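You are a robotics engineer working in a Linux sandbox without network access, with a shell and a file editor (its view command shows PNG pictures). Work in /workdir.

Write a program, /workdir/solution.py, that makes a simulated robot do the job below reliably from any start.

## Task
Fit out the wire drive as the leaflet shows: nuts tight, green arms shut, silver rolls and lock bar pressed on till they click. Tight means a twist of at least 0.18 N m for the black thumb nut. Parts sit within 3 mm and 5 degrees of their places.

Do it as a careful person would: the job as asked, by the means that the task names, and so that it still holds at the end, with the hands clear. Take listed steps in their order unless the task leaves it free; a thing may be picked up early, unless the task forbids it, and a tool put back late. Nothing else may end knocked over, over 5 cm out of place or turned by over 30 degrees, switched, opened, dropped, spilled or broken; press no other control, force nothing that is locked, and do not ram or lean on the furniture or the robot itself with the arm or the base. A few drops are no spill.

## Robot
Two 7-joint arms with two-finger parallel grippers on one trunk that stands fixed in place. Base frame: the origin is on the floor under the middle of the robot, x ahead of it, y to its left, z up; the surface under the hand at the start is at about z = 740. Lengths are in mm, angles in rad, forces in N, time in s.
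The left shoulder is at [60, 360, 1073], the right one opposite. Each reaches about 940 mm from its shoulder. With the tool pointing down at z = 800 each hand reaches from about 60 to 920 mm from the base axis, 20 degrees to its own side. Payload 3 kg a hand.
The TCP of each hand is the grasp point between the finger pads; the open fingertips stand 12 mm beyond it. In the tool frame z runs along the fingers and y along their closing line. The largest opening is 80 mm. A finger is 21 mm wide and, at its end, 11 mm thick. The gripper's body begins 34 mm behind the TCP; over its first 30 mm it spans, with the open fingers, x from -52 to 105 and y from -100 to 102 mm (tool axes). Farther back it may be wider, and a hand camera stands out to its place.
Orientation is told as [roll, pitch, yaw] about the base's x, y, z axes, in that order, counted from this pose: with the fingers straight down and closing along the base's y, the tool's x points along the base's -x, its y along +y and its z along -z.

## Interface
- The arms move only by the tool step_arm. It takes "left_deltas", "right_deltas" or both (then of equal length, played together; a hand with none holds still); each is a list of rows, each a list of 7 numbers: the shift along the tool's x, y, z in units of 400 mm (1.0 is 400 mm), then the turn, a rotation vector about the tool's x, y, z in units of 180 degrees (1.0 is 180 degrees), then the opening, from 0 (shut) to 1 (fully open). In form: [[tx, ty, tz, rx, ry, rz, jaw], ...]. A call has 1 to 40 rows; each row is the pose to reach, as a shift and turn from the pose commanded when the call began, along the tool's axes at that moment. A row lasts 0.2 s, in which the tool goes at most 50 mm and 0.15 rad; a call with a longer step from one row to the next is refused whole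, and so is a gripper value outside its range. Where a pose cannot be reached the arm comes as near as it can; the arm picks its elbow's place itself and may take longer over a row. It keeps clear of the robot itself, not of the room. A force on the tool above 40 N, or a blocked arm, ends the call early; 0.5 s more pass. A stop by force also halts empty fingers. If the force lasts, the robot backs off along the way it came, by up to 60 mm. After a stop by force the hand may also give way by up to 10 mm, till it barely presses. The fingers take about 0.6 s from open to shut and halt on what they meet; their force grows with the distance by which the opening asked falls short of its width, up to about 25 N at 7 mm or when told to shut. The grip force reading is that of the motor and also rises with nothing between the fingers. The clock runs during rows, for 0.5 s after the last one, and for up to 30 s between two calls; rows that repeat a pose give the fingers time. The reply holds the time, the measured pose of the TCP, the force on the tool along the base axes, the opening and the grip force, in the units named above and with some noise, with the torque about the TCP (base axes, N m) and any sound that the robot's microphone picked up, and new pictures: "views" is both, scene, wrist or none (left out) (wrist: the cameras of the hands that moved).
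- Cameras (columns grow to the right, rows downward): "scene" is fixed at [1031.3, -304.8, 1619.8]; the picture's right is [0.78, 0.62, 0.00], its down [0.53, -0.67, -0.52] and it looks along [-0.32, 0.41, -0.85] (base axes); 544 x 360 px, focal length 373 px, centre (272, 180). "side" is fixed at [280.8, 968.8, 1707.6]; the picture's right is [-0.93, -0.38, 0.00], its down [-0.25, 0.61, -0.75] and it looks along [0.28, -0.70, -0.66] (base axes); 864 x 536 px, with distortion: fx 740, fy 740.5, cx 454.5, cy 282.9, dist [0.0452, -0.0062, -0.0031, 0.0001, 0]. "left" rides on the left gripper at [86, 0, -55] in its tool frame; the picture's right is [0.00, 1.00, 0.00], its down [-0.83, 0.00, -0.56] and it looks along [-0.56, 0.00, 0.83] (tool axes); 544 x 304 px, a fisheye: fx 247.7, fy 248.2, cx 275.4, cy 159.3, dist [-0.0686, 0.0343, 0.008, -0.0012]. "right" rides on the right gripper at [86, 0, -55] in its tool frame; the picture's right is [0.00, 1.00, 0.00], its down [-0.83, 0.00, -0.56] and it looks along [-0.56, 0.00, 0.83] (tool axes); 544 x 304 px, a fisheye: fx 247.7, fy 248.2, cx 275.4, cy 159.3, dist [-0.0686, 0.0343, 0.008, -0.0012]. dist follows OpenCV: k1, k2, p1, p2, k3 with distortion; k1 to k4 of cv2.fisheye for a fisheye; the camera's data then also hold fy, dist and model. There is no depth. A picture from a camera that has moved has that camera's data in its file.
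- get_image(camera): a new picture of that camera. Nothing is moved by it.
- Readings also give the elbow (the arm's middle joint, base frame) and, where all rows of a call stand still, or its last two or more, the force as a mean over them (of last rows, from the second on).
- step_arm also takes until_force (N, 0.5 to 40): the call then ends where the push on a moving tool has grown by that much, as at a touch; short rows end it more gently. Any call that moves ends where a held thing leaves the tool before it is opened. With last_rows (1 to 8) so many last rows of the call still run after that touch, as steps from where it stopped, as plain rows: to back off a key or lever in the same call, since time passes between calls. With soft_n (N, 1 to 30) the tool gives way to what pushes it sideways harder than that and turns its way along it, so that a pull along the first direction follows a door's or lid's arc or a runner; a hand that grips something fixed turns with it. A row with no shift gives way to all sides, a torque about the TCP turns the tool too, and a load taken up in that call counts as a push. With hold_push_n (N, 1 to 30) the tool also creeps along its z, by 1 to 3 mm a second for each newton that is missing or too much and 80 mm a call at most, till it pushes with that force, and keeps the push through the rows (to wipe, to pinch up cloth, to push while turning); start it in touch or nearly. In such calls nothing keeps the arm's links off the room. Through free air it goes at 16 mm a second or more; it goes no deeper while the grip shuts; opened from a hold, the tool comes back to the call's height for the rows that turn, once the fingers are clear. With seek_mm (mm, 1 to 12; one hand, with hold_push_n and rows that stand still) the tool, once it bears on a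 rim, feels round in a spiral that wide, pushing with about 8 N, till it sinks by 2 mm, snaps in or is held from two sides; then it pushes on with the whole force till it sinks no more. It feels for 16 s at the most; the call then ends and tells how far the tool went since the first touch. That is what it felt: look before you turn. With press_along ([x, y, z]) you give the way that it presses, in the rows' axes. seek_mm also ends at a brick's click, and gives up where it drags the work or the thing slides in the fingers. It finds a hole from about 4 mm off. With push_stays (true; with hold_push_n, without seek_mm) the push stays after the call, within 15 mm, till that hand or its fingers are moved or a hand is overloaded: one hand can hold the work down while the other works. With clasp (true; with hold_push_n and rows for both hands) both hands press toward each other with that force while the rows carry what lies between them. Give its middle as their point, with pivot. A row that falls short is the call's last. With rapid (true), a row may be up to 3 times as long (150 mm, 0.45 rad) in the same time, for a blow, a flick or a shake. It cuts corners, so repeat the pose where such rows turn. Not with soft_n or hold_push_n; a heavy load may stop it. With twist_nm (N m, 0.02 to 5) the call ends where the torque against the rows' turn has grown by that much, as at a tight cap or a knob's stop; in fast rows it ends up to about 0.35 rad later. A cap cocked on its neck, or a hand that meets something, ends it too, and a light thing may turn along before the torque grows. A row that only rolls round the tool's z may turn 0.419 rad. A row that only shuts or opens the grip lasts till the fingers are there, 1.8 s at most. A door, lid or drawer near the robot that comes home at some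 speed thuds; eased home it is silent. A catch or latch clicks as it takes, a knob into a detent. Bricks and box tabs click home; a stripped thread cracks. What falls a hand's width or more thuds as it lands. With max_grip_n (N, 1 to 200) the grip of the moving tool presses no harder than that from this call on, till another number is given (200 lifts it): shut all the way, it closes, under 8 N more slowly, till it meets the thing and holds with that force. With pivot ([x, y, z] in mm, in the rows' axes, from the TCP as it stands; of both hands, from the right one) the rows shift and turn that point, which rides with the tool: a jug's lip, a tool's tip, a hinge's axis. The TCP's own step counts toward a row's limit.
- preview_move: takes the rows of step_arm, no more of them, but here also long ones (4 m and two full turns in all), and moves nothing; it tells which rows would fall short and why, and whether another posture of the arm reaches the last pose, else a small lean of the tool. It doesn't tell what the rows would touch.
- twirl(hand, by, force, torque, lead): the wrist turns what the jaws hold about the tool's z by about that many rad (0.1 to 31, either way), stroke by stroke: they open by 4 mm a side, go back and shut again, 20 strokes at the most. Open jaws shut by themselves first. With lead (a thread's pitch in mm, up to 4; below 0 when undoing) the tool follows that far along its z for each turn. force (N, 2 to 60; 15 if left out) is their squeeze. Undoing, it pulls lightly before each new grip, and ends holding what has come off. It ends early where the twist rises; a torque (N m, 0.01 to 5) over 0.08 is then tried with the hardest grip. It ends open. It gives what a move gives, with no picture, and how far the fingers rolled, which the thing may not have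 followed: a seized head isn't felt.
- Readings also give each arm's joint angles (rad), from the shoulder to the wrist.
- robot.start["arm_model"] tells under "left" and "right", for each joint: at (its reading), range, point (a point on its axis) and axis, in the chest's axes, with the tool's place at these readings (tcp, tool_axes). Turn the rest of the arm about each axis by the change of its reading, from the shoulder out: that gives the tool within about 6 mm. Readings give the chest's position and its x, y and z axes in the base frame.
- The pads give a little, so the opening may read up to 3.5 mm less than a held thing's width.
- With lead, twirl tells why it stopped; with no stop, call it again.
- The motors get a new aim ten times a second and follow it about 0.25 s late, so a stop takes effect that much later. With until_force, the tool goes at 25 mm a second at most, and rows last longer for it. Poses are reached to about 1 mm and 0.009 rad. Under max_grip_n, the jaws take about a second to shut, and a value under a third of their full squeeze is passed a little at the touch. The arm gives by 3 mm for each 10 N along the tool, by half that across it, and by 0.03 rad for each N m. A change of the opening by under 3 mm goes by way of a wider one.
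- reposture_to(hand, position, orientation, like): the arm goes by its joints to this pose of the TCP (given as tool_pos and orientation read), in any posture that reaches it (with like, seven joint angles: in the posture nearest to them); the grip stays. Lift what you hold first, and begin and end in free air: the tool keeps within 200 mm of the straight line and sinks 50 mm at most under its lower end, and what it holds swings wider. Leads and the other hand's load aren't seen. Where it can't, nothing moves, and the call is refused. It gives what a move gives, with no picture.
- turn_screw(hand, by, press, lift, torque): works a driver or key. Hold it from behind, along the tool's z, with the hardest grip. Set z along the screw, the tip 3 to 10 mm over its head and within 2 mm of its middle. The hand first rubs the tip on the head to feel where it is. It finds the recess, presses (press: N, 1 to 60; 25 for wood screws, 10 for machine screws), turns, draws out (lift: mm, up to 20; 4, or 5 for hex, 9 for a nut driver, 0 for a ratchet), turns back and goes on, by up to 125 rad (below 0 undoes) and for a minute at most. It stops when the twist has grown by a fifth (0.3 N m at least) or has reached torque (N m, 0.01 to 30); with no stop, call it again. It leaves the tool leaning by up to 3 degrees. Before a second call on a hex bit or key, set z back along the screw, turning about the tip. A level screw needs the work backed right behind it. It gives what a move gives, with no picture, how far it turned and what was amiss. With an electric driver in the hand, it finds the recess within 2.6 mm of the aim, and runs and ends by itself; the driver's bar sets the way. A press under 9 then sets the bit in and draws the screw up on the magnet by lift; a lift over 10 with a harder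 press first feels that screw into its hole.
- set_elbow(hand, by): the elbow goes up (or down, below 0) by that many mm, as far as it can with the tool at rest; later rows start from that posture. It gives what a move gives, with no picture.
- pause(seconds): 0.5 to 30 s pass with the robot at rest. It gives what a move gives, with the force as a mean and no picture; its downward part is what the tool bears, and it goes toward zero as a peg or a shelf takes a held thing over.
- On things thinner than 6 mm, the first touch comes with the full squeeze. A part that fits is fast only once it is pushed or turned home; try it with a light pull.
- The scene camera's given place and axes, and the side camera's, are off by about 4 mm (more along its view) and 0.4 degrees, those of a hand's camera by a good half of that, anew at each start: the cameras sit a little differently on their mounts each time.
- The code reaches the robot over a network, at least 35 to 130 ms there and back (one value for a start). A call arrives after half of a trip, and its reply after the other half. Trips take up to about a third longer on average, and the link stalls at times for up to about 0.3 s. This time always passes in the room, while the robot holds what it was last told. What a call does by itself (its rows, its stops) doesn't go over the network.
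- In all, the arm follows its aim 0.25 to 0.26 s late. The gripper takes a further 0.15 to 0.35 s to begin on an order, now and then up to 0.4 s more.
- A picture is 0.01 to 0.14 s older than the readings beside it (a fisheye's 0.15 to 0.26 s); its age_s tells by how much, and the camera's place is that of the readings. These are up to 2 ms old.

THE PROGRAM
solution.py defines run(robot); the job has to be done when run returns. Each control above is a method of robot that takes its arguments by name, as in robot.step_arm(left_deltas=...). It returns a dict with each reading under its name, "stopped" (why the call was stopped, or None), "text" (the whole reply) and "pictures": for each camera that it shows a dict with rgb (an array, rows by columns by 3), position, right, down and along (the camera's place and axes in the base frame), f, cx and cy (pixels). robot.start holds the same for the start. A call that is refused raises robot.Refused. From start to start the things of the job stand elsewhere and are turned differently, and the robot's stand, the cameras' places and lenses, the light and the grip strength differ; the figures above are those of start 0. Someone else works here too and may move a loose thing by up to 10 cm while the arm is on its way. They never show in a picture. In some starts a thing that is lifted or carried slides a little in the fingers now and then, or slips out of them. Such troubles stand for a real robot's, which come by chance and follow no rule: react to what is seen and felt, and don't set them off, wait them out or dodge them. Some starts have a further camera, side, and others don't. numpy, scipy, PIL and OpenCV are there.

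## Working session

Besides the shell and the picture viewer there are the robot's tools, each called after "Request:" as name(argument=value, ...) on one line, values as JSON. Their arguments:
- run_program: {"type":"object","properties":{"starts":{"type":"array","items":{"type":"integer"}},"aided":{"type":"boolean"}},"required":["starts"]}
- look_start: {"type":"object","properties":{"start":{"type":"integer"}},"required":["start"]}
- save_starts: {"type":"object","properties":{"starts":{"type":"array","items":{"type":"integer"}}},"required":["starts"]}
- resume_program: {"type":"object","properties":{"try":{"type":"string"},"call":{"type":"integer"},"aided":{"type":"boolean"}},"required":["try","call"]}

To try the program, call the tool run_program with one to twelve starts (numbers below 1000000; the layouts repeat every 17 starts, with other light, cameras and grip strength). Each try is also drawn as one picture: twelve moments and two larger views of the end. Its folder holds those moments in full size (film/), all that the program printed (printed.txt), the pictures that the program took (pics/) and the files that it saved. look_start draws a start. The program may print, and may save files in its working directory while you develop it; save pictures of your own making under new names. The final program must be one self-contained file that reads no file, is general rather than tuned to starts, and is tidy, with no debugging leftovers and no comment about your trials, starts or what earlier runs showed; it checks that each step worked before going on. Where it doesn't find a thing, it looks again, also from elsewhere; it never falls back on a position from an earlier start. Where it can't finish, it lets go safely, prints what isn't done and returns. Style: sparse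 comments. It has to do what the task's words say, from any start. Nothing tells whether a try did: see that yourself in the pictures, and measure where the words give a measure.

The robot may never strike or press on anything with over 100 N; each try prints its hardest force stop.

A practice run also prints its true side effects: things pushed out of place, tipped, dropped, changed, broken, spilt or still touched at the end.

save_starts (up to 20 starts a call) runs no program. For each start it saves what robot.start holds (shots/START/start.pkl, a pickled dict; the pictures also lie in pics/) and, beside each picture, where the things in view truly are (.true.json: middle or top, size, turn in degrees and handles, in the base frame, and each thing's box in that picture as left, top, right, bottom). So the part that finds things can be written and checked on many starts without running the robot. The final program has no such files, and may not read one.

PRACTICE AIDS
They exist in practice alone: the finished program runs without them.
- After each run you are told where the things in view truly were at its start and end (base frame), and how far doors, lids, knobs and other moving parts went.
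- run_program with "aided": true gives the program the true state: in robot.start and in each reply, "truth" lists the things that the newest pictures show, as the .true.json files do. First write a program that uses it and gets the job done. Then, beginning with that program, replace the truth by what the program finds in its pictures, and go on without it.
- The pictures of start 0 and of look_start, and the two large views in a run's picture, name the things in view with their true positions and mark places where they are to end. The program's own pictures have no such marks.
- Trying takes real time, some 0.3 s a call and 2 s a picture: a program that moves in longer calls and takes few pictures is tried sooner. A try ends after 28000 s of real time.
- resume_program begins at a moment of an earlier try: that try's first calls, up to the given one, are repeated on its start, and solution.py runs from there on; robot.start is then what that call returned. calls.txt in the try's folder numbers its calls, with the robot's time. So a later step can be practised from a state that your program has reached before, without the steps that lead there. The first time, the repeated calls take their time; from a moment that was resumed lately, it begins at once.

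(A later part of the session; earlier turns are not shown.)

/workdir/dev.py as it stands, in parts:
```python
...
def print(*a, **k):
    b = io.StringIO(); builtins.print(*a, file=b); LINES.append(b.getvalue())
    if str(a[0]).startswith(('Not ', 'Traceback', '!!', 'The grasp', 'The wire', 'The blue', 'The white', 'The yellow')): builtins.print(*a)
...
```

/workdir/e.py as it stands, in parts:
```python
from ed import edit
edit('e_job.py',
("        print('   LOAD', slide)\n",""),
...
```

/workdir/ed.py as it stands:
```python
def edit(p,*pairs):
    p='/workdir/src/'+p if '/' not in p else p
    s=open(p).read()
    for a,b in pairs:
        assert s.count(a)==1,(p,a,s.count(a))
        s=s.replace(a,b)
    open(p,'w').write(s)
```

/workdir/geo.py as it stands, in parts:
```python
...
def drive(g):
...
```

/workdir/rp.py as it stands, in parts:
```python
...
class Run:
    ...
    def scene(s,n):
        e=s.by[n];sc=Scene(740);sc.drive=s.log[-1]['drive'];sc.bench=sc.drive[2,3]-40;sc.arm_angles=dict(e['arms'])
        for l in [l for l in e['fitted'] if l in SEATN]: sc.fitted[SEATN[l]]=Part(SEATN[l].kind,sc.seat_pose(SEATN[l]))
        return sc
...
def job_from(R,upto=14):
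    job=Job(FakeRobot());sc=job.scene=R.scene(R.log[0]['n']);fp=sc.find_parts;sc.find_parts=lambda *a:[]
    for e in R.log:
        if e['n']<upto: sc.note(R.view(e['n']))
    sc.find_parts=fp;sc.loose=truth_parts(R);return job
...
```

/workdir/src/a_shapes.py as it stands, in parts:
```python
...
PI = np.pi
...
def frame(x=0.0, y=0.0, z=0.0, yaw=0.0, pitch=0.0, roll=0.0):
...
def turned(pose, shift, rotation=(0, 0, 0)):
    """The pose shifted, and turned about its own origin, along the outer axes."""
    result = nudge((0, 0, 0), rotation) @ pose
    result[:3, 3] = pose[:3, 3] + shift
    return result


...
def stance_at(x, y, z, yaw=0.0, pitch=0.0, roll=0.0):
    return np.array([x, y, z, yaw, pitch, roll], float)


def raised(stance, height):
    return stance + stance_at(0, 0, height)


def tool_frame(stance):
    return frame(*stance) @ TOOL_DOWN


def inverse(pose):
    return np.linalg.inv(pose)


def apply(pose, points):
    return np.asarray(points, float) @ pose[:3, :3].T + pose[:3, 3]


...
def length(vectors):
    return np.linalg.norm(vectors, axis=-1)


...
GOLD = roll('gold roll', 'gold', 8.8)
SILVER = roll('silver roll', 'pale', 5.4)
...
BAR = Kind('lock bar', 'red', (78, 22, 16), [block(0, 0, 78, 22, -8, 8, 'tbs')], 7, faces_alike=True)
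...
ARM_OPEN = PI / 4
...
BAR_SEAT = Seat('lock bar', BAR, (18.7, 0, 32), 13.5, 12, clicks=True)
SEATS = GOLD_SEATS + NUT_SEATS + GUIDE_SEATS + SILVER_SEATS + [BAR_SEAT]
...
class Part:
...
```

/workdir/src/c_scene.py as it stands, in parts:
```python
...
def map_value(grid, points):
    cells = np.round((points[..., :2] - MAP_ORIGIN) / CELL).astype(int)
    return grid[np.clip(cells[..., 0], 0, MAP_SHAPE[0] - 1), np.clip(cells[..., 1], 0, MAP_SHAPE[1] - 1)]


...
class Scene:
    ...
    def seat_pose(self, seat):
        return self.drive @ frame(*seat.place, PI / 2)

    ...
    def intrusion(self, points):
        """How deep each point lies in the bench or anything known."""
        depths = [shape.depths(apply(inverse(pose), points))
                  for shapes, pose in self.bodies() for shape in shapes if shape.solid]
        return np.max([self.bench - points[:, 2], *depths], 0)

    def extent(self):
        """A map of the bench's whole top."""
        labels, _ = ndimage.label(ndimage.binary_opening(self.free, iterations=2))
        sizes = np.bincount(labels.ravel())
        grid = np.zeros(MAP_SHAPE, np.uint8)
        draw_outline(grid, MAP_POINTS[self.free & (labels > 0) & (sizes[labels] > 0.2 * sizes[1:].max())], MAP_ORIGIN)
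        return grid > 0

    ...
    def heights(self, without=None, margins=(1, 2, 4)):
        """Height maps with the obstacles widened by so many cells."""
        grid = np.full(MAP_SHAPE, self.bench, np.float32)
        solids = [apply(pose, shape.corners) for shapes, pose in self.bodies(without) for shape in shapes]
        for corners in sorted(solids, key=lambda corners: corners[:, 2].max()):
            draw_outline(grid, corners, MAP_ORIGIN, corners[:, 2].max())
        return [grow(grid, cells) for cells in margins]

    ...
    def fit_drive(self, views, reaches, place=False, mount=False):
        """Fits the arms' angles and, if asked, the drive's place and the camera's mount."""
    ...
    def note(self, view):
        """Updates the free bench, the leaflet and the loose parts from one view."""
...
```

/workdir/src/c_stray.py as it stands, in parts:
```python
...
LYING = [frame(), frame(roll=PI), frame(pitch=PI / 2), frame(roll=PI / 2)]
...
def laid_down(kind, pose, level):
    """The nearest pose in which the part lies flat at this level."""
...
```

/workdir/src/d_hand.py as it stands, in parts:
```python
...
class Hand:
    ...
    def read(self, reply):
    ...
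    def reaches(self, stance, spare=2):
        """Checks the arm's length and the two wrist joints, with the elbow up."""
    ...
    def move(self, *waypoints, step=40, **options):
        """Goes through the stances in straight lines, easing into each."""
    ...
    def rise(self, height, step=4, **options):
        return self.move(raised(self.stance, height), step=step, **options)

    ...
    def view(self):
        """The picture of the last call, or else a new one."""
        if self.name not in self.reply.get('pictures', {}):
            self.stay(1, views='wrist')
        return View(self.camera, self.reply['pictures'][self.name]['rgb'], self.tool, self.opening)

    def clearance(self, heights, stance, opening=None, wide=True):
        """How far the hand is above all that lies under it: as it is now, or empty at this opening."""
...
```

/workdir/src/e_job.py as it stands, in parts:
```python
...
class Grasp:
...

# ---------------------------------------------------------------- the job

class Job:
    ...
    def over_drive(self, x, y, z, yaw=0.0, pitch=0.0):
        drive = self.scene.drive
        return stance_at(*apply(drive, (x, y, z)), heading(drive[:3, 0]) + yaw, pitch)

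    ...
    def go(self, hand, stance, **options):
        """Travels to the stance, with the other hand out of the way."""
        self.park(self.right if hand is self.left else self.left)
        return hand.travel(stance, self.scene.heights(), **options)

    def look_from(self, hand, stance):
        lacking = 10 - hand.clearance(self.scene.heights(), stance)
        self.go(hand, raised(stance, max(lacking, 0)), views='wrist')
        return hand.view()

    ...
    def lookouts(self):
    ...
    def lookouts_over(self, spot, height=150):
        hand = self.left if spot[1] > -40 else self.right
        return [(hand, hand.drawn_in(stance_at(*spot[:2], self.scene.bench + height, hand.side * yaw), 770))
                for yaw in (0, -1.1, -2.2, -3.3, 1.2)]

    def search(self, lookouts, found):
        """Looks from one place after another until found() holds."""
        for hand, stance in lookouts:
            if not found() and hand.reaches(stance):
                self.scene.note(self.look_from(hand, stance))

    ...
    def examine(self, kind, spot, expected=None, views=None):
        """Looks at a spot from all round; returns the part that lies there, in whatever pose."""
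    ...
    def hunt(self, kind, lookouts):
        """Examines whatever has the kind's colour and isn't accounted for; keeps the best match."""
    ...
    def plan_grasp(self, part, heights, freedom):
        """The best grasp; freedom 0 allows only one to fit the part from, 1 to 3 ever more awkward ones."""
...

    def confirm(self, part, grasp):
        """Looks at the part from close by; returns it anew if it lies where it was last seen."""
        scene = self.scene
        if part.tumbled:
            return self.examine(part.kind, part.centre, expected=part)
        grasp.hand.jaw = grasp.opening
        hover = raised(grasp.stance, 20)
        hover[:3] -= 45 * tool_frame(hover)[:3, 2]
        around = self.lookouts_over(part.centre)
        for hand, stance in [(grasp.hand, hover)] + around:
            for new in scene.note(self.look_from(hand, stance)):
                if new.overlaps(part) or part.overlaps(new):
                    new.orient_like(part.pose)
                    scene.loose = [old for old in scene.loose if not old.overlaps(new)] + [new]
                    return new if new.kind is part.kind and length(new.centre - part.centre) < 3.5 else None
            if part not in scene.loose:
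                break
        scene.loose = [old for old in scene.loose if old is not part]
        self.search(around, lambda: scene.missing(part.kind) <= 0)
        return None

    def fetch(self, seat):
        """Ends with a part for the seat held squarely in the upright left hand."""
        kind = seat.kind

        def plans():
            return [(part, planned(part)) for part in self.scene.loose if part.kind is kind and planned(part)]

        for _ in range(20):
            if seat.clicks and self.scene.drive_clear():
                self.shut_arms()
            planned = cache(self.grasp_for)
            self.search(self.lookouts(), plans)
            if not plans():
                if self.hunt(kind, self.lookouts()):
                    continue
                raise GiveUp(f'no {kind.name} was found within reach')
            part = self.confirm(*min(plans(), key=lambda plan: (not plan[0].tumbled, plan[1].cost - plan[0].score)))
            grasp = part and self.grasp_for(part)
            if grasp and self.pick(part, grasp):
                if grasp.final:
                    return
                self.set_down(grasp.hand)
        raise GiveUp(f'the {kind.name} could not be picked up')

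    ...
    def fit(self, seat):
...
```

View /workdir/v/a.png

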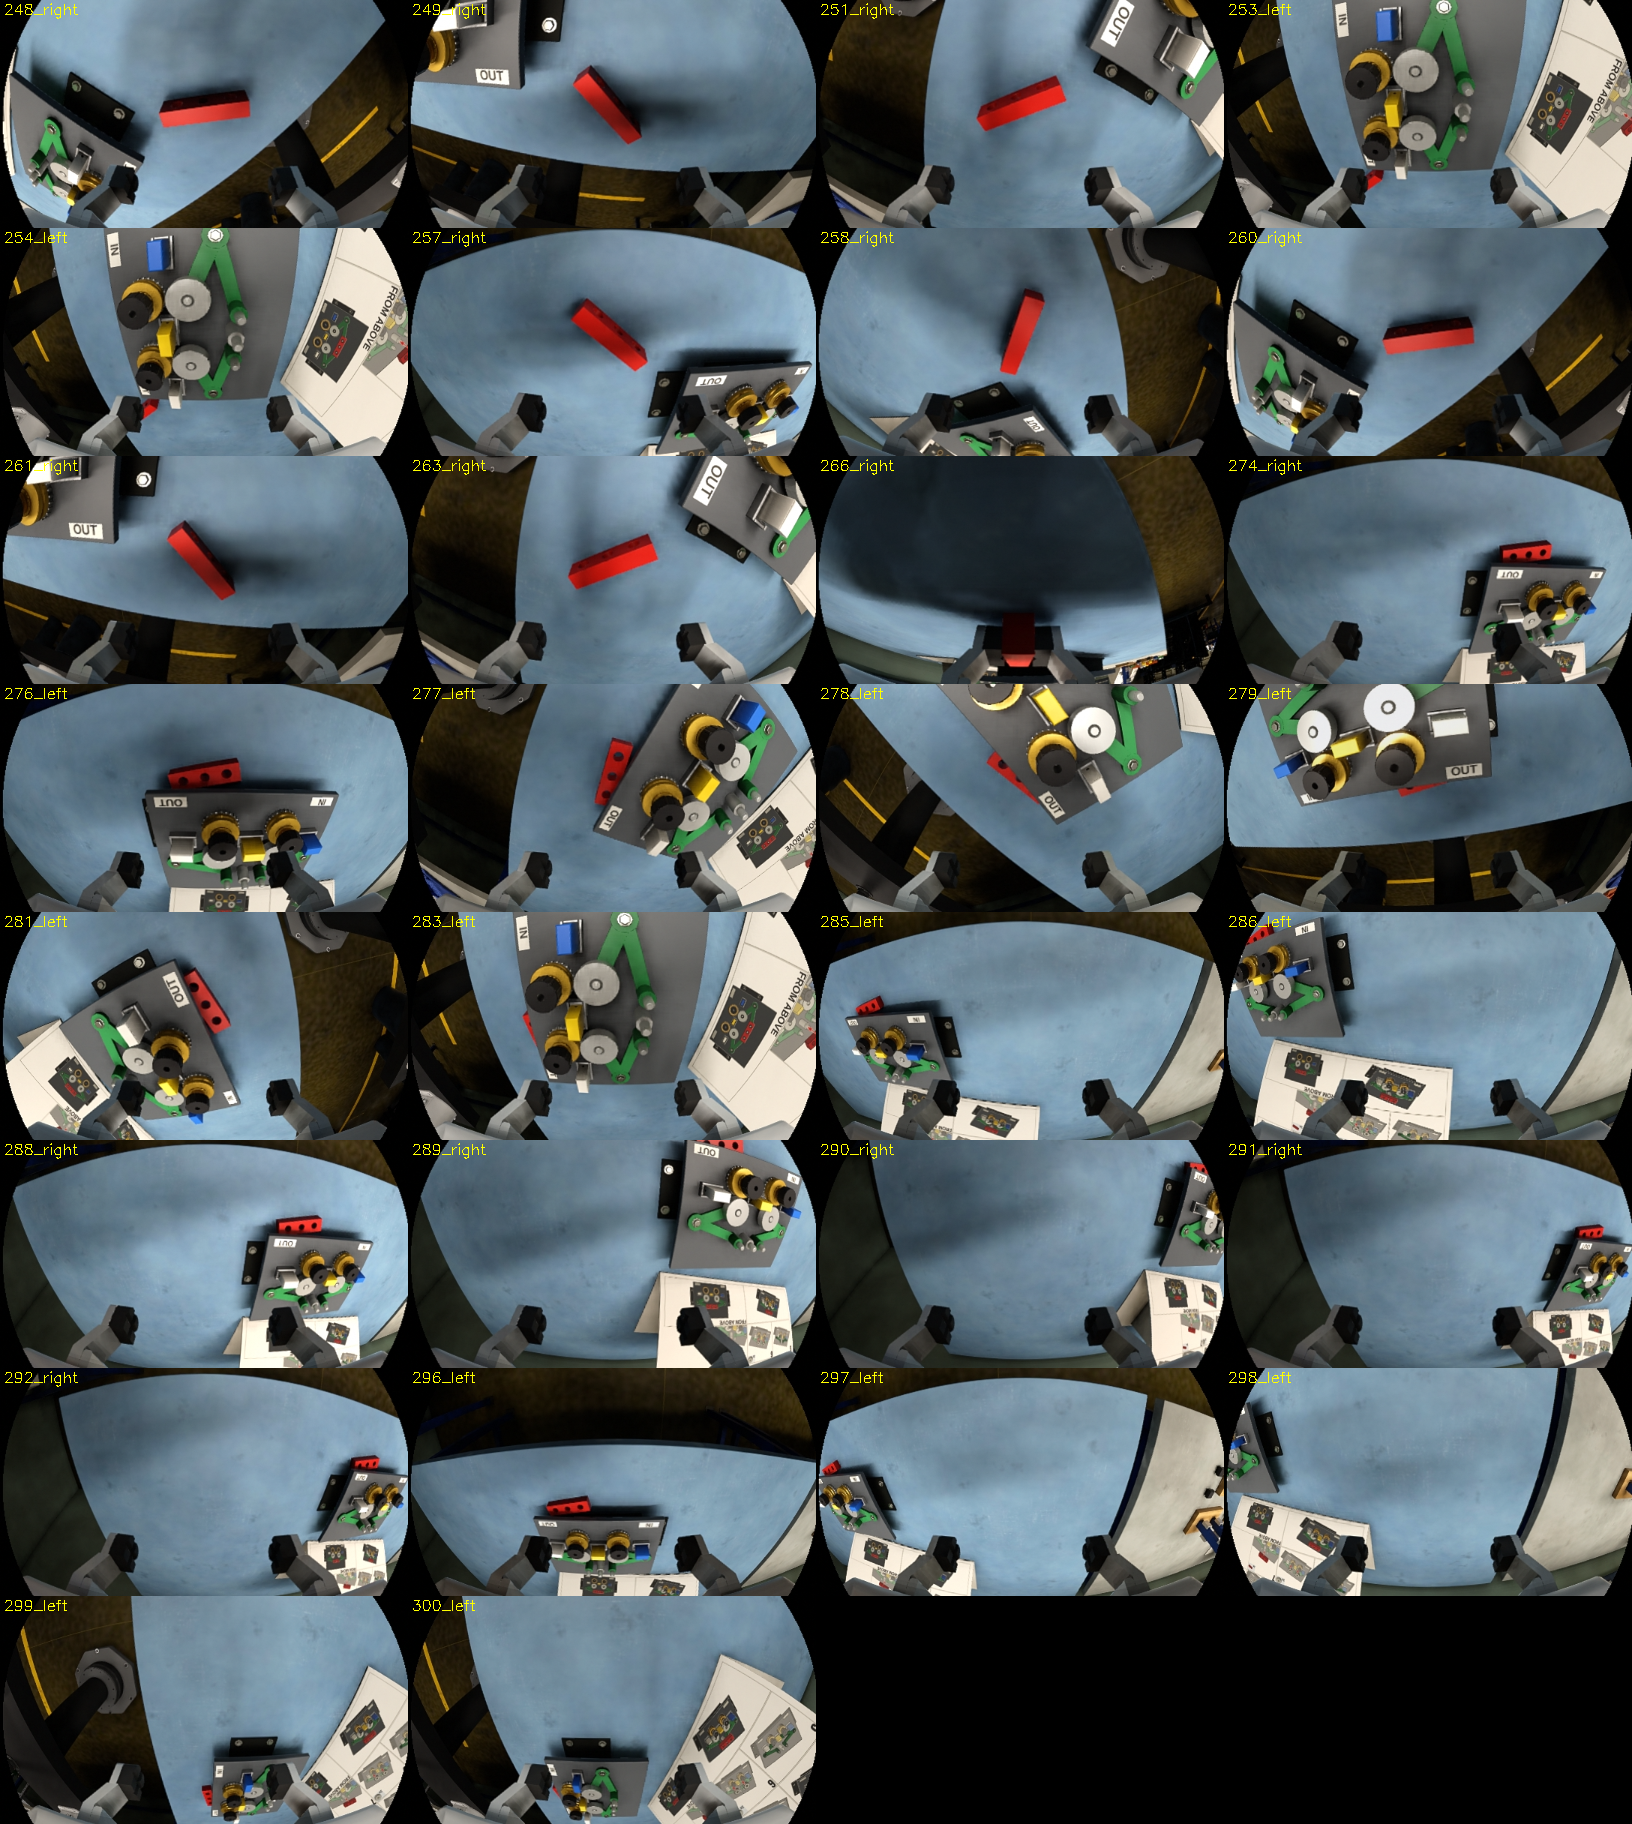

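```bash
cd /workdir && cat rp.py mke.sh; sed -n 120,200p dev.py; sed -n 1,217p src/a_shapes.py; sed -n 290,314p src/a_shapes.py; python3 -c "import mujoco" 
```

```text
import sys,pickle,json,glob,time
exec(''.join(open(f).read() for f in sorted(glob.glob('/workdir/src/*.py'))))
np.set_printoptions(precision=2,suppress=True,linewidth=200)
NAMES={'gold drive roll':GOLD,'black thumb nut':NUT,'blue wire guide':BLUE,'yellow wire guide':YELLOW,'white wire guide':WHITE,'silver pressure roll':SILVER,'red lock bar':BAR}
KN={k.name:k for k in KINDS}
SEATN={s.label:s for s in GOLD_SEATS+NUT_SEATS+GUIDE_SEATS+SILVER_SEATS+[BAR_SEAT]}
def rundir(r): return r if isinstance(r,str) and '/' in r else glob.glob(f'/workdir/runs/{r}')[0] if isinstance(r,str) else glob.glob(f'/workdir/runs/*_start{r}')[-1]
def rundirs(*p): return sorted(d for q in p for d in glob.glob(f'/workdir/runs/{q}_*') if glob.glob(d+'/log*.pkl'))
def load_log(d):
    L=[e for f in sorted(glob.glob(d+'/log*.pkl')) for e in pickle.load(open(f,'rb'))]
    for e in L:
        if e['pic']['rgb'].ndim<3: e['pic']['rgb']=cv2.imdecode(e['pic']['rgb'],1)
    return L
class Run:
    def __init__(s,r):
        s.dir=rundir(r);s.log=load_log(s.dir);s.by={e['n']:e for e in s.log};s.cam={}
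        for e in s.log:
            if e['hand'] not in s.cam: s.cam[e['hand']]=Camera(e['pic'],e['tool'])
            if e['tint'] is not None: s.cam[e['hand']].bench_tint=e['tint']
            s.cam[e['hand']].mount=e['mount']
    def view(s,n):
        e=s.by[n];return View(s.cam[e['hand']],e['pic']['rgb'],e['tool'],e['opening'])
    def scene(s,n):
        e=s.by[n];sc=Scene(740);sc.drive=s.log[-1]['drive'];sc.bench=sc.drive[2,3]-40;sc.arm_angles=dict(e['arms'])
        for l in [l for l in e['fitted'] if l in SEATN]: sc.fitted[SEATN[l]]=Part(SEATN[l].kind,sc.seat_pose(SEATN[l]))
        return sc
def masks_img(view):
    m=view.colours();im=np.zeros(view.image.shape,np.uint8)
    for k,c in dict(bench=(90,130,170),red=(255,0,0),blue=(0,0,255),green=(0,200,0),dark=(110,40,110),pale=(255,255,255),gold=(255,160,0),yellow=(255,255,0)).items(): im[m[k]]=c
    return im
def overlay(view,bodies,z=3,gamma=.75,others=()):
    im=cv2.resize((255*(view.image/255)**gamma).astype(np.uint8),None,fx=z,fy=z,interpolation=cv2.INTER_CUBIC)
    for shapes,pose in bodies:
        for sh in shapes:
            if not sh.edges: continue
            P=apply(pose,sh.edge_points(apply(inverse(pose),view.eye),1.5)[:,:3])
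            if not len(P): continue
            for u in (view.project(P[~hidden(P,view.eye,list(bodies)+list(others))])+.5)*z-.5: cv2.circle(im,tuple(int(a*16) for a in u),10,(255,0,255),-1,cv2.LINE_AA,4)
    return im
def crop(im,uv,h,z=1):
    u,v=(np.array(uv)*z).astype(int);h=h*z;im=cv2.copyMakeBorder(im,2*h,2*h,2*h,2*h,0);u=np.clip(u,-h,im.shape[1]-3*h);v=np.clip(v,-h,im.shape[0]-3*h)
    return im[v+h:v+3*h,u+h:u+3*h].copy()
def label(im,t): cv2.putText(im,str(t),(2,13),0,.45,(0,255,0),1);return im
def sheet(ims,cols,name='a'):
    ims=list(ims);ims+=[ims[0]*0]*(-len(ims)%cols)
    cv2.imwrite(f'/workdir/v/{name}.png',np.ascontiguousarray(np.vstack([np.hstack(ims[i:i+cols]) for i in range(0,len(ims),cols)])[...,::-1]))
class FakeRobot:
    def __init__(s,start=0): s.start=pickle.load(open(f'/workdir/shots/{start}/start.pkl','rb'))
def truth_parts(R):
    T={}
    for e in R.log:
        for t in e['truth']:
            if t['name'] in NAMES: T[tuple(np.round(t['centre']))]=t
    return [Part(NAMES[t['name']],frame(*t['centre'],np.radians(t['yaw']))) for t in T.values()]
def job_from(R,upto=14):
    job=Job(FakeRobot());sc=job.scene=R.scene(R.log[0]['n']);fp=sc.find_parts;sc.find_parts=lambda *a:[]
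    for e in R.log:
        if e['n']<upto: sc.note(R.view(e['n']))
    sc.find_parts=fp;sc.loose=truth_parts(R);return job
def map_img(job,part=None,stances=(),z=3):
    sc=job.scene;h=sc.heights()[0]-sc.bench
    im=cv2.applyColorMap(np.clip(h*2.5,0,255).astype(np.uint8),cv2.COLORMAP_VIRIDIS)[...,::-1].copy();im[sc.free&(h<1)]=(90,90,120)
    im=cv2.resize(im,None,fx=z,fy=z,interpolation=0)
    for st,op in stances:
        for P,c in ((finger_points(op),(255,0,0)),(BODY_POINTS,(255,255,255))):
            for q in ((apply(tool_frame(st),P)[:,:2]-MAP_ORIGIN)/CELL+.5)*z: cv2.circle(im,(int(q[1]),int(q[0])),1,c,-1)
    return im[110*z:340*z,170*z:500*z][::-1,::-1].copy()
def drop_cases(*runs):
    out=[]
    for d in rundirs(*runs):
        R=Run(d);by={}
        for e in R.log:
            if e['ctx'].startswith('drop'): by.setdefault(e['ctx'],[]).append(e)
        for ctx,es in by.items():
            w=ctx.split();k=KN[' '.join(w[1:3])];c=np.array(w[3:],float)
            T=[t for e in es for t in e['truth'] if NAMES.get(t['name']) is k and length(c-t['centre'])<3]
            if T: out.append((R,k,c,T[0],[e['n'] for e in es]))
    return out
def zoom(v,c,h=34,z=3,im=None):
    im=(255*(v.image/255)**.75).astype(np.uint8) if im is None else im
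    return cv2.resize(crop(im,v.project(c),h),None,fx=z,fy=z,interpolation=cv2.INTER_CUBIC)
#!/bin/sh
cd /workdir; ./mk.sh; cat base_exp.py ${1:-exp.py} >> solution.py; python3 -m py_compile solution.py
    print('!! SET' if p.tumbled else '   SET', self.robot.n, hand.name[0], k.name.split()[0], '%d %d' % tuple(p.centre[:2]), 't%.0f' % np.degrees(np.arccos(np.clip(p.pose[2, 2], -1, 1))))
Job.set_down = set_down
_init = Job.__init__
def _ji(self, robot): _init(self, robot); JOB.append(self)
Job.__init__ = _ji
_run = run
def run(robot):
    t0 = time.time()
    try: _run(Spy(robot))
    except Exception: LINES.append(traceback.format_exc()); builtins.print('CRASH', traceback.format_exc()[-220:])
    for e in LOG: e['pic'] = dict(e['pic'], rgb=cv2.imencode('.png', np.ascontiguousarray(e['pic']['rgb']))[1])
    for k in range(0, len(LOG), 100): pickle.dump(LOG[k:k + 100], open('log%d.pkl' % (k // 100), 'wb'))
    open('log.txt', 'w').write(''.join(LINES))
    builtins.print('cpu', round(time.process_time()), 'wall', round(time.time() - t0), 'pics', len(LOG))
"""Fits out the wire drive: gold rolls, thumb nuts, guides, arms, silver rolls, lock bar.

Lengths are in mm and angles in rad. Poses are 4x4 matrices in the base frame; a tool
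pose is also written as a stance, (x, y, z, yaw, pitch, roll).
"""
import itertools
from contextlib import suppress
from dataclasses import dataclass
from functools import cache, cached_property

import cv2
import numpy as np
from scipy import ndimage
from scipy.optimize import least_squares
from scipy.spatial.transform import Rotation

PI = np.pi
TIGHT = 0.18
TOOL_DOWN = np.diag([-1.0, 1.0, -1.0, 1.0])


class GiveUp(Exception):
    pass


class Dropped(Exception):
    def __init__(self, kind, start, end):
        super().__init__(kind.name)
        self.kind, self.way = kind, np.linspace(start, end, 1 + int(length(end - start) / 70))


# ---------------------------------------------------------------- geometry

def frame(x=0.0, y=0.0, z=0.0, yaw=0.0, pitch=0.0, roll=0.0):
    cy, sy, cp, sp = np.cos(yaw), np.sin(yaw), np.cos(pitch), np.sin(pitch)
    cr, sr = np.cos(roll), np.sin(roll)
    return np.array([[cy * cp, cy * sp * sr - sy * cr, cy * sp * cr + sy * sr, x],
                     [sy * cp, sy * sp * sr + cy * cr, sy * sp * cr - cy * sr, y],
                     [-sp, cp * sr, cp * cr, z],
                     [0, 0, 0, 1.0]])


def nudge(shift, rotation):
    pose = frame(*shift)
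    pose[:3, :3] = Rotation.from_rotvec(rotation).as_matrix()
    return pose


def turned(pose, shift, rotation=(0, 0, 0)):
    """The pose shifted, and turned about its own origin, along the outer axes."""
    result = nudge((0, 0, 0), rotation) @ pose
    result[:3, 3] = pose[:3, 3] + shift
    return result


def turn_between(start, end):
    return Rotation.align_vectors([end], [start])[0].as_rotvec()


def stance_at(x, y, z, yaw=0.0, pitch=0.0, roll=0.0):
    return np.array([x, y, z, yaw, pitch, roll], float)


def raised(stance, height):
    return stance + stance_at(0, 0, height)


def tool_frame(stance):
    return frame(*stance) @ TOOL_DOWN


def inverse(pose):
    return np.linalg.inv(pose)


def apply(pose, points):
    return np.asarray(points, float) @ pose[:3, :3].T + pose[:3, 3]


def rotation_vector(pose):
    return Rotation.from_matrix(pose[:3, :3]).as_rotvec()


def heading(vector):
    return np.arctan2(vector[1], vector[0])


def wrap(angle, period=2 * PI):
    return (angle + period / 2) % period - period / 2


def length(vectors):
    return np.linalg.norm(vectors, axis=-1)


def lattice(*axes):
    return np.array(list(itertools.product(*axes)), float)


class Prism:
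    """An upright convex solid; edges names those that show: top, bottom, sides."""

    def __init__(self, outline, low, high, edges, solid):
        self.outline, self.low, self.high = outline, low, high
        self.edges, self.solid = edges, solid
        count = len(outline)
        self.corners = np.c_[np.tile(outline, (2, 1)), np.repeat([low, high], count)]
        self.sides = np.roll(outline, -1, 0) - outline
        walls = np.c_[self.sides[:, 1], -self.sides[:, 0], np.zeros(count)]
        walls /= length(walls)[:, None]
        self.normals = np.vstack([walls, [0, 0, 1], [0, 0, -1]])
        self.offsets = np.r_[(walls[:, :2] * outline).sum(1), high, -low]

    def depths(self, points):
        return (self.offsets - points @ self.normals.T).min(1)

    def hides(self, points, eye):
        outside = points @ self.normals.T - self.offsets + 0.25
        rate = (eye - points) @ self.normals.T
        crossing = -outside / np.where(rate == 0, 1e-9, rate)
        return np.where(rate < 0, crossing, 0).max(1) < np.where(rate >= 0, crossing, 1).min(1)

    def edge_points(self, eye, spacing):
        """Rows of (point, direction) along the edges that can be seen from the eye."""
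        facing = self.normals @ eye > self.offsets
        walls, lines = facing[:-2], []
        for i, (corner, side) in enumerate(zip(self.outline, self.sides)):
            if 't' in self.edges and (walls[i] or facing[-2]):
                lines.append((*corner, self.high, *side, 0))
            if 'b' in self.edges and (walls[i] or facing[-1]):
                lines.append((*corner, self.low, *side, 0))
            if 's' in self.edges and walls[i] != walls[i - 1]:
                lines.append((*corner, self.low, 0, 0, self.high - self.low))
        rows = []
        for line in np.array(lines):
            size = length(line[3:])
            count = max(1, int(size / spacing))
            rows += [(*(line[:3] + line[3:] * (k + 0.5) / count), *line[3:] / size)
                     for k in range(count)]
        return np.array(rows).reshape(-1, 6)


def disc(x, y, radius, low, high, edges='', solid=True):
    count = 36 if radius > 10 else 18
    angles = np.arange(count) * 2 * PI / count
    outline = np.c_[x + radius * np.cos(angles), y + radius * np.sin(angles)]
    return Prism(outline, low, high, edges, solid)


def block(x, y, long, wide, low, high, edges='', solid=True, yaw=0.0):
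    corners = np.array([[1, -1, 0], [1, 1, 0], [-1, 1, 0], [-1, -1, 0]]) * [long / 2, wide / 2, 0]
    return Prism(apply(frame(x, y, 0, yaw), corners)[:, :2], low, high, edges, solid)


def link(end, wide, low, high, edges):
    return block(end[0] / 2, end[1] / 2, length(end), wide, low, high, edges, yaw=heading(end))


# ---------------------------------------------------------------- the kit

@dataclass(eq=False)
class Kind:
    name: str
    colour: str
    size: tuple
    shapes: list
    grip_height: float
    round: bool = False
    faces_alike: bool = False

    @cached_property
    def corners(self):
        return np.vstack([shape.corners for shape in self.shapes if shape.solid])

    @cached_property
    def filling(self):
        """Points all through the part."""
        points = lattice(*(np.linspace(-size / 2, size / 2, int(size / 4) + 2) for size in self.size))
        return points[length(points[:, :2]) < self.size[0] / 2 + 1] if self.round else points

    def core(self, closing, firm):
        """Points that pads closing along this line can bear on, as seen along it."""
        if self.round and abs(closing[2]) < 0.7:
            low = self.shapes[0].low if firm else -self.size[2] / 2
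            return lattice((0,), (0,), np.linspace(low, self.size[2] / 2, 9))
        return self.filling * (0.8 if self.round else 1)

    @property
    def coats(self):
        """The colour of each solid."""
        return [self.colour, 'gold', 'gold'] if self is NUT else [self.colour]

    def attitude(self, up):
        """From the upward direction in the part's axes: quarter turns short of upright, and tilt."""
        x, y, z = np.moveaxis(np.abs(up), -1, 0)
        side = np.hypot(x, y) if self.round else np.maximum(x, y)
        turns = np.where(z > side, 2 * (up[..., 2] < 0), 1 + ((y > x) & (self is BAR)))
        return turns, np.arccos(np.clip(np.maximum(z, side), 0, 1))


def roll(name, colour, bore):
    shapes = [disc(0, 0, 19.7, -6, 6, 'tb'), disc(0, 0, bore, 5.9, 6, 't', solid=False)]
    return Kind(name, colour, (40, 40, 12), shapes, 8.5, round=True, faces_alike=True)


def guide(colour, shade):
    return Kind(colour + ' guide', shade, (24, 12, 34), [block(0, 0, 24, 12, -17, 17, 'tbs')], 12)


GOLD = roll('gold roll', 'gold', 8.8)
SILVER = roll('silver roll', 'pale', 5.4)
NUT = Kind('thumb nut', 'dark', (28, 28, 24),
           [disc(0, 0, 13.8, -1.3, 12, 'tbs'), disc(0, 0, 11.3, -12, -9.5, 'b'),
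            disc(0, 0, 8, -9.5, -1.3)], 8.5, round=True)
GUIDES = BLUE, YELLOW, WHITE = guide('blue', 'blue'), guide('yellow', 'yellow'), guide('white', 'pale')
BAR = Kind('lock bar', 'red', (78, 22, 16), [block(0, 0, 78, 22, -8, 8, 'tbs')], 7, faces_alike=True)
KINDS = (GOLD, NUT, BLUE, YELLOW, WHITE, SILVER, BAR)
    tumbled: bool = False

    @property
    def upright(self):
        turns, tilt = self.kind.attitude(self.pose[2, :3])
        return turns == 0 and tilt < 0.06

    @property
    def centre(self):
        return self.pose[:3, 3]

    @property
    def body(self):
        return self.kind.shapes, self.pose

    def orient_like(self, pose):
        """Of the poses that look the same, takes the one nearest to this."""
        rolls = (0, PI) if self.kind.faces_alike else (0,)
        self.pose = max((self.pose @ frame(yaw=yaw, roll=roll) for yaw in (0, PI) for roll in rolls),
                        key=lambda own: (own * pose)[:3, :3].sum(0) @ (1, 0, 3))

    def overlaps(self, other):
        own, theirs = apply(self.pose, self.kind.filling), apply(other.pose, other.kind.corners)
        level = (own[:, 2] > theirs[:, 2].min() + 3) & (own[:, 2] < theirs[:, 2].max() - 3)
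        return (length(own[level, :2] - other.centre[:2]) < 0.4 * other.kind.size[1]).any()
```

```bash
cd /workdir && cat > t69.py <<'E'
from rp import *
from multiprocessing import Pool
R=Run('051_start424');job=job_from(R);sc=job.scene
def stage(n):
    sc.fitted={s:Part(s.kind,sc.seat_pose(s)) for s in SEATS[:n]};sc.arm_angles={1:0.,-1:0.} if n>=7 else {1:ARM_OPEN,-1:ARM_OPEN};sc.loose=[]
def samples(n,count):
    stage(n);kind=SEATS[n].kind;rng=np.random.default_rng(n);out=[]
    while len(out)<count:
        lying=LYING[rng.choice([0,0,0,0,2] if kind in (SILVER,GOLD) else [0,0,3] if kind is BAR else [0,1,2,3,3,3])]
        a=rng.uniform(PI*.4,PI*1.6);d=np.array([np.cos(a),np.sin(a),0])
        yaw=rng.uniform(0,2*PI) if rng.random()<.5 else rng.integers(4)*PI/2+rng.normal(0,.15)
        pose=laid_down(kind,sc.drive@frame(*d*220,yaw)@lying,sc.bench)
        while sc.intrusion(apply(pose,kind.filling)+[0,0,.3]).max()<0: pose[:3,3]-=d
        pose[:3,3]+=d*rng.uniform(1,10)
        if sc.intrusion(apply(pose,kind.filling)+[0,0,.3]).max()<0 and length(pose[:2,3]-sc.drive[:2,3])<200: out.append((n,pose))
    return out
def one(a):
    n,pose=a;stage(n);part=Part(SEATS[n].kind,pose,.8,True);sc.loose=[part];t=time.time()
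    roomy,tight=sc.heights(part),sc.heights(part,margins=(0,1,2))
    for k,(H,f) in enumerate([(roomy,0),(roomy,1),(roomy,2),(roomy,3),(tight,3)]):
        if f<2 and not part.upright: continue
        g=job.plan_grasp(part,H,f)
        if g: break
    return n,SEATS[n].label,apply(inverse(sc.drive),part.centre).round(),pose[2,:3].round(),k if g else None,round(time.time()-t),pose
if __name__=='__main__':
    A=[s for n in (9,8,6,3,1) for s in samples(n,12)];out=[]
    for r in Pool(2).imap(one,A):
        print(*r[1:6],flush=True);out.append(r)
    pickle.dump(out,open('wall.pkl','wb'))
E
OMP_NUM_THREADS=1 OPENBLAS_NUM_THREADS=1 nohup python3 t69.py > wall.txt 2>&1 &
cd /workdir; cat base_exp.py; cat exp.py | head -40; sed -n 228,246p runs/052_start525/calls.txt; grep -n "" src/b_vision.py | sed -n 1,60p
```

```text
def true_scene(self, leaflet):
    sc = self.scene; sc.drive = frame(760.2, 50.05, 779.8); sc.bench = 739.8
    sc.loose = [Part(NAMES[t['name']], frame(*t['centre'], np.radians(t['yaw']))) for t in _things(self.robot.start) if t['name'] in NAMES]
    x, y, yaw = leaflet
    sc.leaflet = [([block(96 + 0.05 * z, 0, 193 - 0.7 * z, 420, z, z + 12) for z in range(0, 265, 12)], frame(x, y, 740, np.radians(yaw + 90)) @ frame(-96))]
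    sc.free[125:280, 150:500] = True
def preview(hand, stances):
    rows = []
    prev = hand.stance; path = []
    for st in stances:
        n = int(np.ceil(max(length(st[3:] - prev[3:]) / 0.5, 1)))
        path += list(np.linspace(prev, st, n + 1)[1:]); prev = st
    for st in path:
        step = inverse(hand.aim) @ tool_frame(st)
        rows.append(np.r_[step[:3, 3] / 400, rotation_vector(step) / PI, 1].tolist())
    o = hand.robot.r.preview_move(**{hand.name + '_deltas': rows})
    return o, len(rows)

def _exp(self):
    true_scene(self, (977, -23, -92)); rng = np.random.default_rng(1); out = []
    self.park(self.right)
    for hand in (self.left, self.right):
        for k in range(22):
            while True:
                st = stance_at(rng.uniform(580, 940), hand.side * rng.uniform(200, 450), 880, hand.side * rng.uniform(-3.7, 2.6), rng.choice([-0.9, -0.6, 0.6, 0.8, 1.0, 1.15]))
                if hand.reaches(st) and hand.clearance(self.scene.heights(), st) > 40: break
            self.go(hand, hand.drawn_in(stance_at(*st[:3], hand.side * rng.uniform(-3.3, 1.2)), 700))
            e0 = hand.reply[hand.name + '_elbow']
            ok = self.go(hand, st)
            q1 = hand.reply[hand.name + '_joint angles']; e1 = hand.reply[hand.name + '_elbow']; p1 = hand.tool
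            o = self.robot.set_elbow(hand=hand.name, by=250); hand.read(o); hand.aim = hand.tool
            out.append((hand.name, st, ok, e0, q1, e1, o[hand.name + '_joint angles'], o[hand.name + '_elbow'], length(hand.tool[:3, 3] - p1[:3, 3]), o['text'][-300:]))
    pickle.dump(out, open('elbow.pkl', 'wb'))
Job.do = _exp
228 986.2 s step_arm
229 1017.4 s step_arm
230 1019.0 s set_elbow
231 1023.1 s step_arm
232 1023.9 s step_arm
233 1025.9 s step_arm
234 1031.0 s step_arm
235 1034.8 s step_arm
236 1039.0 s step_arm
237 1041.9 s step_arm
238 1044.8 s step_arm
239 1047.6 s step_arm
240 1053.2 s step_arm
241 1056.8 s step_arm
242 1070.3 s step_arm
243 1071.5 s step_arm
244 1105.5 s step_arm
245 1108.1 s step_arm
246 1111.7 s step_arm
1:
2:
3:# ---------------------------------------------------------------- pictures
4:
5:# The bench's light blue as log(R/G), log(B/G); each camera's cast is measured against it.
6:BENCH_TINT = np.array([-0.21, 0.13])
7:
8:
9:class Camera:
10:    """A hand's fisheye camera; mount is its pose in the tool frame."""
11:
12:    def __init__(self, picture, tool):
13:        self.focal = np.array([picture['f'], picture.get('fy', picture['f'])])
14:        self.centre = np.array([picture['cx'], picture['cy']])
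15:        self.distortion = np.asarray(picture['dist'], float)
16:        pose = frame(*picture['position'])
17:        pose[:3, :3] = Rotation.from_matrix(
18:            np.array([picture['right'], picture['down'], picture['along']]).T).as_matrix()
19:        self.mount = inverse(tool) @ pose
20:        self.bench_tint = None
21:        self.shape = picture['rgb'].shape[:2]
22:        self.pixels = np.indices(self.shape)[::-1].transpose(1, 2, 0)
23:        self.rays = self.rays_through(self.pixels)
24:        self.in_lens = length(self.pixels - self.centre) < 255
25:
26:    def bend(self, angle):
27:        return angle * np.polyval([*self.distortion[::-1], 1], angle ** 2)
28:
29:    def rays_through(self, pixels):
30:        flat = (pixels - self.centre) / self.focal
31:        radius = length(flat) + 1e-9
32:        table = np.linspace(0, 1.5, 600)
33:        angle = np.interp(radius, self.bend(table), table)
34:        return np.concatenate([flat * (np.sin(angle) / radius)[..., None],
35:                               np.cos(angle)[..., None]], -1)
36:
37:    def project(self, points):
38:        radius = length(points[..., :2]) + 1e-9
39:        angle = np.minimum(np.arctan2(radius, points[..., 2]), 1.6)
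40:        return points[..., :2] * (self.bend(angle) / radius)[..., None] * self.focal + self.centre
41:
42:
43:class View:
44:    def __init__(self, camera, rgb, tool, opening):
45:        self.camera, self.tool = camera, tool
46:        self.image = cv2.GaussianBlur(rgb.astype(np.float32), (0, 0), 0.7)
47:        own = np.zeros(camera.shape, np.uint8)
48:        for side in (1, -1):
49:            pad = lattice((-11, 11), (0, 13), (-9, 13))
50:            root = np.r_[lattice((-11, 11), (6, 13), (-8,)), lattice((-13, 13), (10, 27), (-22, -34))]
51:            for piece in (pad, root):
52:                self.paint(own, apply(tool, (piece + [0, opening / 2 - 0.5, 0]) * [1, side, 1]))
53:        self.clear = camera.in_lens & (grow(own, 2) == 0)
54:        self.clear[int(0.9 * camera.shape[0]):] = False
55:
56:    @property
57:    def pose(self):
58:        return self.tool @ self.camera.mount
59:
60:    @property
```

```bash
cd /workdir && cat ed.py && cat > e70.py <<'E'
from ed import edit
edit('e_job.py',
('''# ---------------------------------------------------------------- the job
''','''def drag_options(part):
    """Yields stances that set the shut fingertips on the part's top, with their awkwardness."""
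    points = apply(part.pose, part.kind.filling)
    top = points[points[:, 2] > points[:, 2].max() - 1.5]
    middle = top.mean(0)
    spots = np.unique(np.round(0.7 * (top - middle) / 3), axis=0) * 3
    for yaw, pitch, edge in itertools.product(np.arange(-PI, PI, PI / 8), np.arange(-3, 7) * 0.15, (-1, 0, 1)):
        if pitch == 0 or edge == np.sign(pitch):
            tip = apply(tool_frame(stance_at(0, 0, 0, yaw, pitch)), (edge * (10.5 if pitch else 9), 0, 12))
            for spot in spots:
                yield stance_at(*middle + spot - tip, yaw, pitch), length(spot) / 20 + abs(pitch) + 0.1 * abs(edge)


# ---------------------------------------------------------------- the job
'''),
('''    def confirm(self, part, grasp):''','''    def plan_drag(self, part):
        """Where to press on a part that is hemmed in, and the shift that draws it into the open."""
        heights, body = self.scene.heights(part), apply(part.pose, part.kind.filling)
        room = ndimage.distance_transform_edt((heights[0] < body[:, 2].min() + 3) & self.scene.extent())
        ways = [np.outer((10, 20, 30, 40), frame(yaw=yaw)[:3, 0]) for yaw in np.arange(0, 2 * PI, PI / 8)]
        way = max(ways, key=lambda way: np.sqrt(map_value(room, body + way[:, None])).sum())
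        if map_value(room, body + way[-1]).min() < 2:
            return None
        for stance, awkward in sorted(drag_options(part), key=lambda option: option[1]):
            path = [stance, *(stance + stance_at(*shift) for shift in way)]
            for hand in (self.left, self.right):
                press = Grasp(hand, stance, False, awkward)
                if (hand.side * stance[3] < 2.7 and not any(map(press.resembles, self.failed_grasps))
                        and all(hand.reaches(at) and hand.clearance(heights, at, 1, wide=False) > 3 for at in path)):
                    return press, stance_at(*way[-1])
        return None

    def drag_out(self, part):
        """Slides a part that the fingers can't get round to where they can; tells whether it tried."""
        part = self.examine(part.kind, part.centre, expected=part)
        plan = part and part.score > 0.55 and self.plan_drag(part)
        if not plan:
            return False
        press, shift = plan
        hand = press.hand
        self.failed_grasps.append(press)
        hand.jaw = 0
        if self.go(hand, raised(press.stance, 20)):
            hand.move(raised(press.stance, -4), step=2, until_force=3)
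            if abs(hand.tool[2, 3] - press.stance[2]) < 4:
                hand.move(hand.stance + shift, step=2, hold_push_n=5)
                part.pose = turned(part.pose, shift[:3] / 2)
        hand.rise(45, until_force=12)
        self.examine(part.kind, part.centre, expected=part)
        return True

    def confirm(self, part, grasp):'''),
('''                if self.hunt(kind, self.lookouts()):
                    continue
''','''                hemmed_in = [part for part in self.scene.loose if part.kind is kind]
                if any(map(self.drag_out, hemmed_in)) or self.hunt(kind, self.lookouts()):
                    continue
'''))
E
python3 e70.py; cat wall.txt; cat > t70.py <<'E'
exec(open('t69.py').read().split("if __name__")[0])
for p in (0.3,-0.3): print(p,[apply(tool_frame(stance_at(0,0,0,0,p)),(e,0,12)) for e in (-10.5,10.5)])
stage(9);part=Part(BAR,frame(650,-3,748,np.radians(101)),.8,True);sc.loose=[part];t=time.time()
r=job.plan_drag(part);print(r and (r[0].hand.name,r[0].stance,r[0].cost,r[1]),time.time()-t)
E
OMP_NUM_THREADS=1 python3 t70.py
```

```text
def edit(p,*pairs):
    p='/workdir/src/'+p if '/' not in p else p
    s=open(p).read()
    for a,b in pairs:
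        assert s.count(a)==1,(p,a,s.count(a))
        s=s.replace(a,b)
    open(p,'w').write(s)
lock bar [-118.  122.  -32.] [0. 0. 1.] 1 1
lock bar [ -40. -184.  -29.] [-0.  1. -0.] 2 4
lock bar [ 11. 160. -29.] [0. 1. 0.] 2 5
lock bar [-123.  134.  -32.] [0. 0. 1.] 1 1
lock bar [  -3. -189.  -32.] [0. 0. 1.] 1 1
lock bar [-144.   77.  -29.] [0. 1. 0.] 2 4
lock bar [ 12. 149. -29.] [0. 1. 0.] 2 4
lock bar [-89. 149. -32.] [0. 0. 1.] 1 2
lock bar [   9. -157.  -32.] [0. 0. 1.] 1 1
lock bar [-133.  -50.  -32.] [0. 0. 1.] 1 5
lock bar [-138. -105.  -32.] [0. 0. 1.] 0 0
lock bar [ 45. 153. -32.] [0. 0. 1.] 1 1
right silver roll [  37. -136.  -34.] [0. 0. 1.] 1 1
right silver roll [-120.   52.  -34.] [0. 0. 1.] 3 16
right silver roll [-95. 140. -34.] [0. 0. 1.] 1 1
right silver roll [ -68. -166.  -34.] [0. 0. 1.] 0 0
right silver roll [-121.  -75.  -34.] [0. 0. 1.] 3 14
0.3 [array([  6.48,   0.  , -14.57]), array([-13.58,   0.  ,  -8.36])]
-0.3 [array([13.58,  0.  , -8.36]), array([ -6.48,   0.  , -14.57])]
('left', array([635.33,  -3.  , 762.24,   0.  ,  -0.45,   0.  ]), np.float64(0.5499999999999999), array([-40.,   0.,  -0.,   0.,   0.,   0.])) 5.314960479736328
```

Request:
save_starts(starts=[525])

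```text
shots/525: start.pkl, pics/000_scene.true.json, pics/000_right.true.json, pics/000_left.true.json, pics/000_side.true.json
```

```bash
cd /workdir && python3 - <<'E'
from ed import edit
edit('e_job.py',("edge == np.sign(pitch)","edge == -np.sign(pitch)"))
E
OMP_NUM_THREADS=1 python3 t70.py | tail -1
cat > exp.py <<'E'

def _resume(self, fitted, leaflet=None):
    sc = self.scene; sc.drive = frame(760.2, 50.05, 779.8); sc.bench = 739.8
    sc.fitted = {s: Part(s.kind, sc.seat_pose(s)) for s in SEATS[:fitted]}
    if fitted >= 7: sc.arm_angles = {1: 0., -1: 0.}
    self.left.move(stance_at(640, 80, 1010), views='wrist'); view = self.left.view(); sc.note(view)
    views = [view] + [self.look_from(self.left, self.over_drive(*s)) for s in [(-10, 0, 125, 1.2, 0), (-50, 0, 130, 0, -0.35), (-20, 30, 115, -PI / 2, 0)]]
    sc.fit_drive(views, (8, 5, 3, 2, 2), place=True, mount=True)
    sc.loose = []
    self.search(self.lookouts()[:2], lambda: False)
    sc.fit_drive([self.look_from(self.right, self.over_drive(-70, -40, 130, 0.6))], (10, 6, 3, 2), mount=True)
    self.search(self.lookouts()[2:4], lambda: False)
def _exp(self):
    _resume(self, 9); INJECT.clear()
    self.hunt(BAR, self.lookouts_over(np.array([650, 0, 740.]), 160))
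    part = self.scene.loose[-1]
    print('!! DRAG', self.drag_out(part), [(p.kind.name, p.centre) for p in self.scene.loose])
    self.fit(BAR_SEAT)
Job.do = _exp
_run2 = run
def run(robot):
    st = dict(robot.start); st['pictures'] = {}
    for h in ('left', 'right'):
        o = robot.get_image(camera=h); st['pictures'][h] = o['pictures'][h]
    builtins.print(list(st))
    robot.start = st
    _run2(robot)
E
./mke.sh; cat wall.txt | tail -n +18
```

```text
None 52.03209161758423
1992 solution.py
right silver roll [-121.  -57.  -34.] [0. 0. 1.] 3 17
right silver roll [-123.   92.  -34.] [0. 0. 1.] 1 3
right silver roll [-116. -126.  -34.] [0. 0. 1.] 1 1
right silver roll [  37. -132.  -34.] [0. 0. 1.] 4 20
right silver roll [-122.  105.  -34.] [0. 0. 1.] 1 2
right silver roll [-125.   -5.  -34.] [0. 0. 1.] 3 17
right silver roll [ -4. 163. -34.] [0. 0. 1.] 0 0
yellow guide [-122.   82.  -28.] [-1. -0.  0.] 2 5
yellow guide [-118.  -64.  -34.] [0. 1. 0.] 2 2
yellow guide [ 18. 149. -23.] [-0.  0. -1.] 2 4
yellow guide [ -85. -157.  -23.] [0. 0. 1.] 1 0
yellow guide [-123.  -64.  -34.] [0. 1. 0.] 2 4
yellow guide [ -92. -136.  -28.] [-1. -0. -0.] 2 5
yellow guide [-120.   28.  -23.] [0. 0. 1.] 2 17
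yellow guide [-126.   22.  -23.] [ 0.  0. -1.] 2 4
yellow guide [-119.   68.  -34.] [0. 1. 0.] 2 2
yellow guide [ -54. -155.  -34.] [0. 1. 0.] 2 3
yellow guide [-126.   30.  -34.] [-0.  1.  0.] 2 2
yellow guide [  28. -128.  -34.] [ 0.  1. -0.] 2 3
right thumb nut [-85. 130. -26.] [0. 1. 0.] 3 26
```

Request:
resume_program(try="052_start525", call=294, aided=true)

```text
start 525: the program ran to its end; ended at 1573 s after 80 calls; force stops 6, the hardest at 46 N; side effects: none; picture: runs/054_start525/film.png
truly, at the start (base frame, mm): gold drive roll middle [677.0, 241.0, 746.0], turned -120.0 degrees; gold drive roll middle [689.0, 310.0, 746.0], turned -66.0 degrees; blue wire guide middle [860.0, 417.0, 757.0], turned -118.0 degrees; yellow wire guide middle [814.0, 284.0, 757.0], turned -109.0 degrees; white wire guide middle [774.0, 267.0, 757.0], turned -83.0 degrees; black thumb nut middle [736.0, 234.0, 752.0], turned -87.0 degrees; silver pressure roll middle [668.0, -131.0, 746.0], turned -103.0 degrees; black thumb nut middle [770.0, 318.0, 752.0], turned -101.0 degrees; silver pressure roll middle [693.0, -275.0, 746.0], turned -71.0 degrees; red lock bar middle [767.0, -148.0, 748.0], turned -102.0 degrees; right pressure arm middle [789.0, -12.0, 787.0], turned to 45.0 degrees (shut 0.0, open 45.0); left pressure arm middle [789.0, 112.0, 787.0], turned to 45.0 degrees (shut 0.0, open 45.0)
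truly, at the end (base frame, mm): gold drive roll middle [695.0, 14.0, 792.0], turned -153.0 degrees; gold drive roll middle [694.0, 86.0, 792.0], turned -106.0 degrees; blue wire guide middle [715.0, 128.0, 797.0], turned -90.0 degrees; yellow wire guide middle [715.0, 50.0, 797.0], turned -90.0 degrees; white wire guide middle [715.0, -28.0, 797.0], turned -90.0 degrees; black thumb nut middle [694.0, 14.0, 810.0], turned -108.0 degrees; silver pressure roll middle [616.0, -120.0, 746.0], turned -111.0 degrees; black thumb nut middle [695.0, 86.0, 810.0], turned -164.0 degrees; silver pressure roll middle [605.0, -168.0, 746.0], turned -70.0 degrees; red lock bar middle [657.0, -142.0, 751.0], turned -103.0 degrees
truly, parts that move: right pressure arm turns from 0 (shut) to 45 (open) degrees: 45 at the start, 45 to 45 on the way, 45 at the end; left pressure arm turns from 0 (shut) to 45 (open) degrees: 45 at the start, -0 to 45 on the way, -0 at the end
['stopped', 'text', 'time_s', 'left_tool_pos', 'left_orientation', 'left_wrist_force', 'left_ft_torque', 'left_opening', 'left_gripper_force', 'left_joint angles', 'left_elbow', 'right_tool_pos', 'right_orientation', 'right_wrist_force', 'right_ft_torque', 'right_opening', 'right_gripper_force', 'right_joint angles', 'right_elbow', "left joints allow a turn about the tool's z of", 'chest position', 'chest axes', 'stops so far', 'truth', 'pictures', 'arm_model']
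!! DRAG True [('lock bar', array([ 656.6, -141.7,  751.7])), ('silver roll', array([ 614.8, -120.7,  747.7])), ('silver roll', array([ 604.4, -169. ,  747.7]))]
Not done: lock bar, arms shut; an arm would not shut
cpu 53 wall 193 pics 32
```

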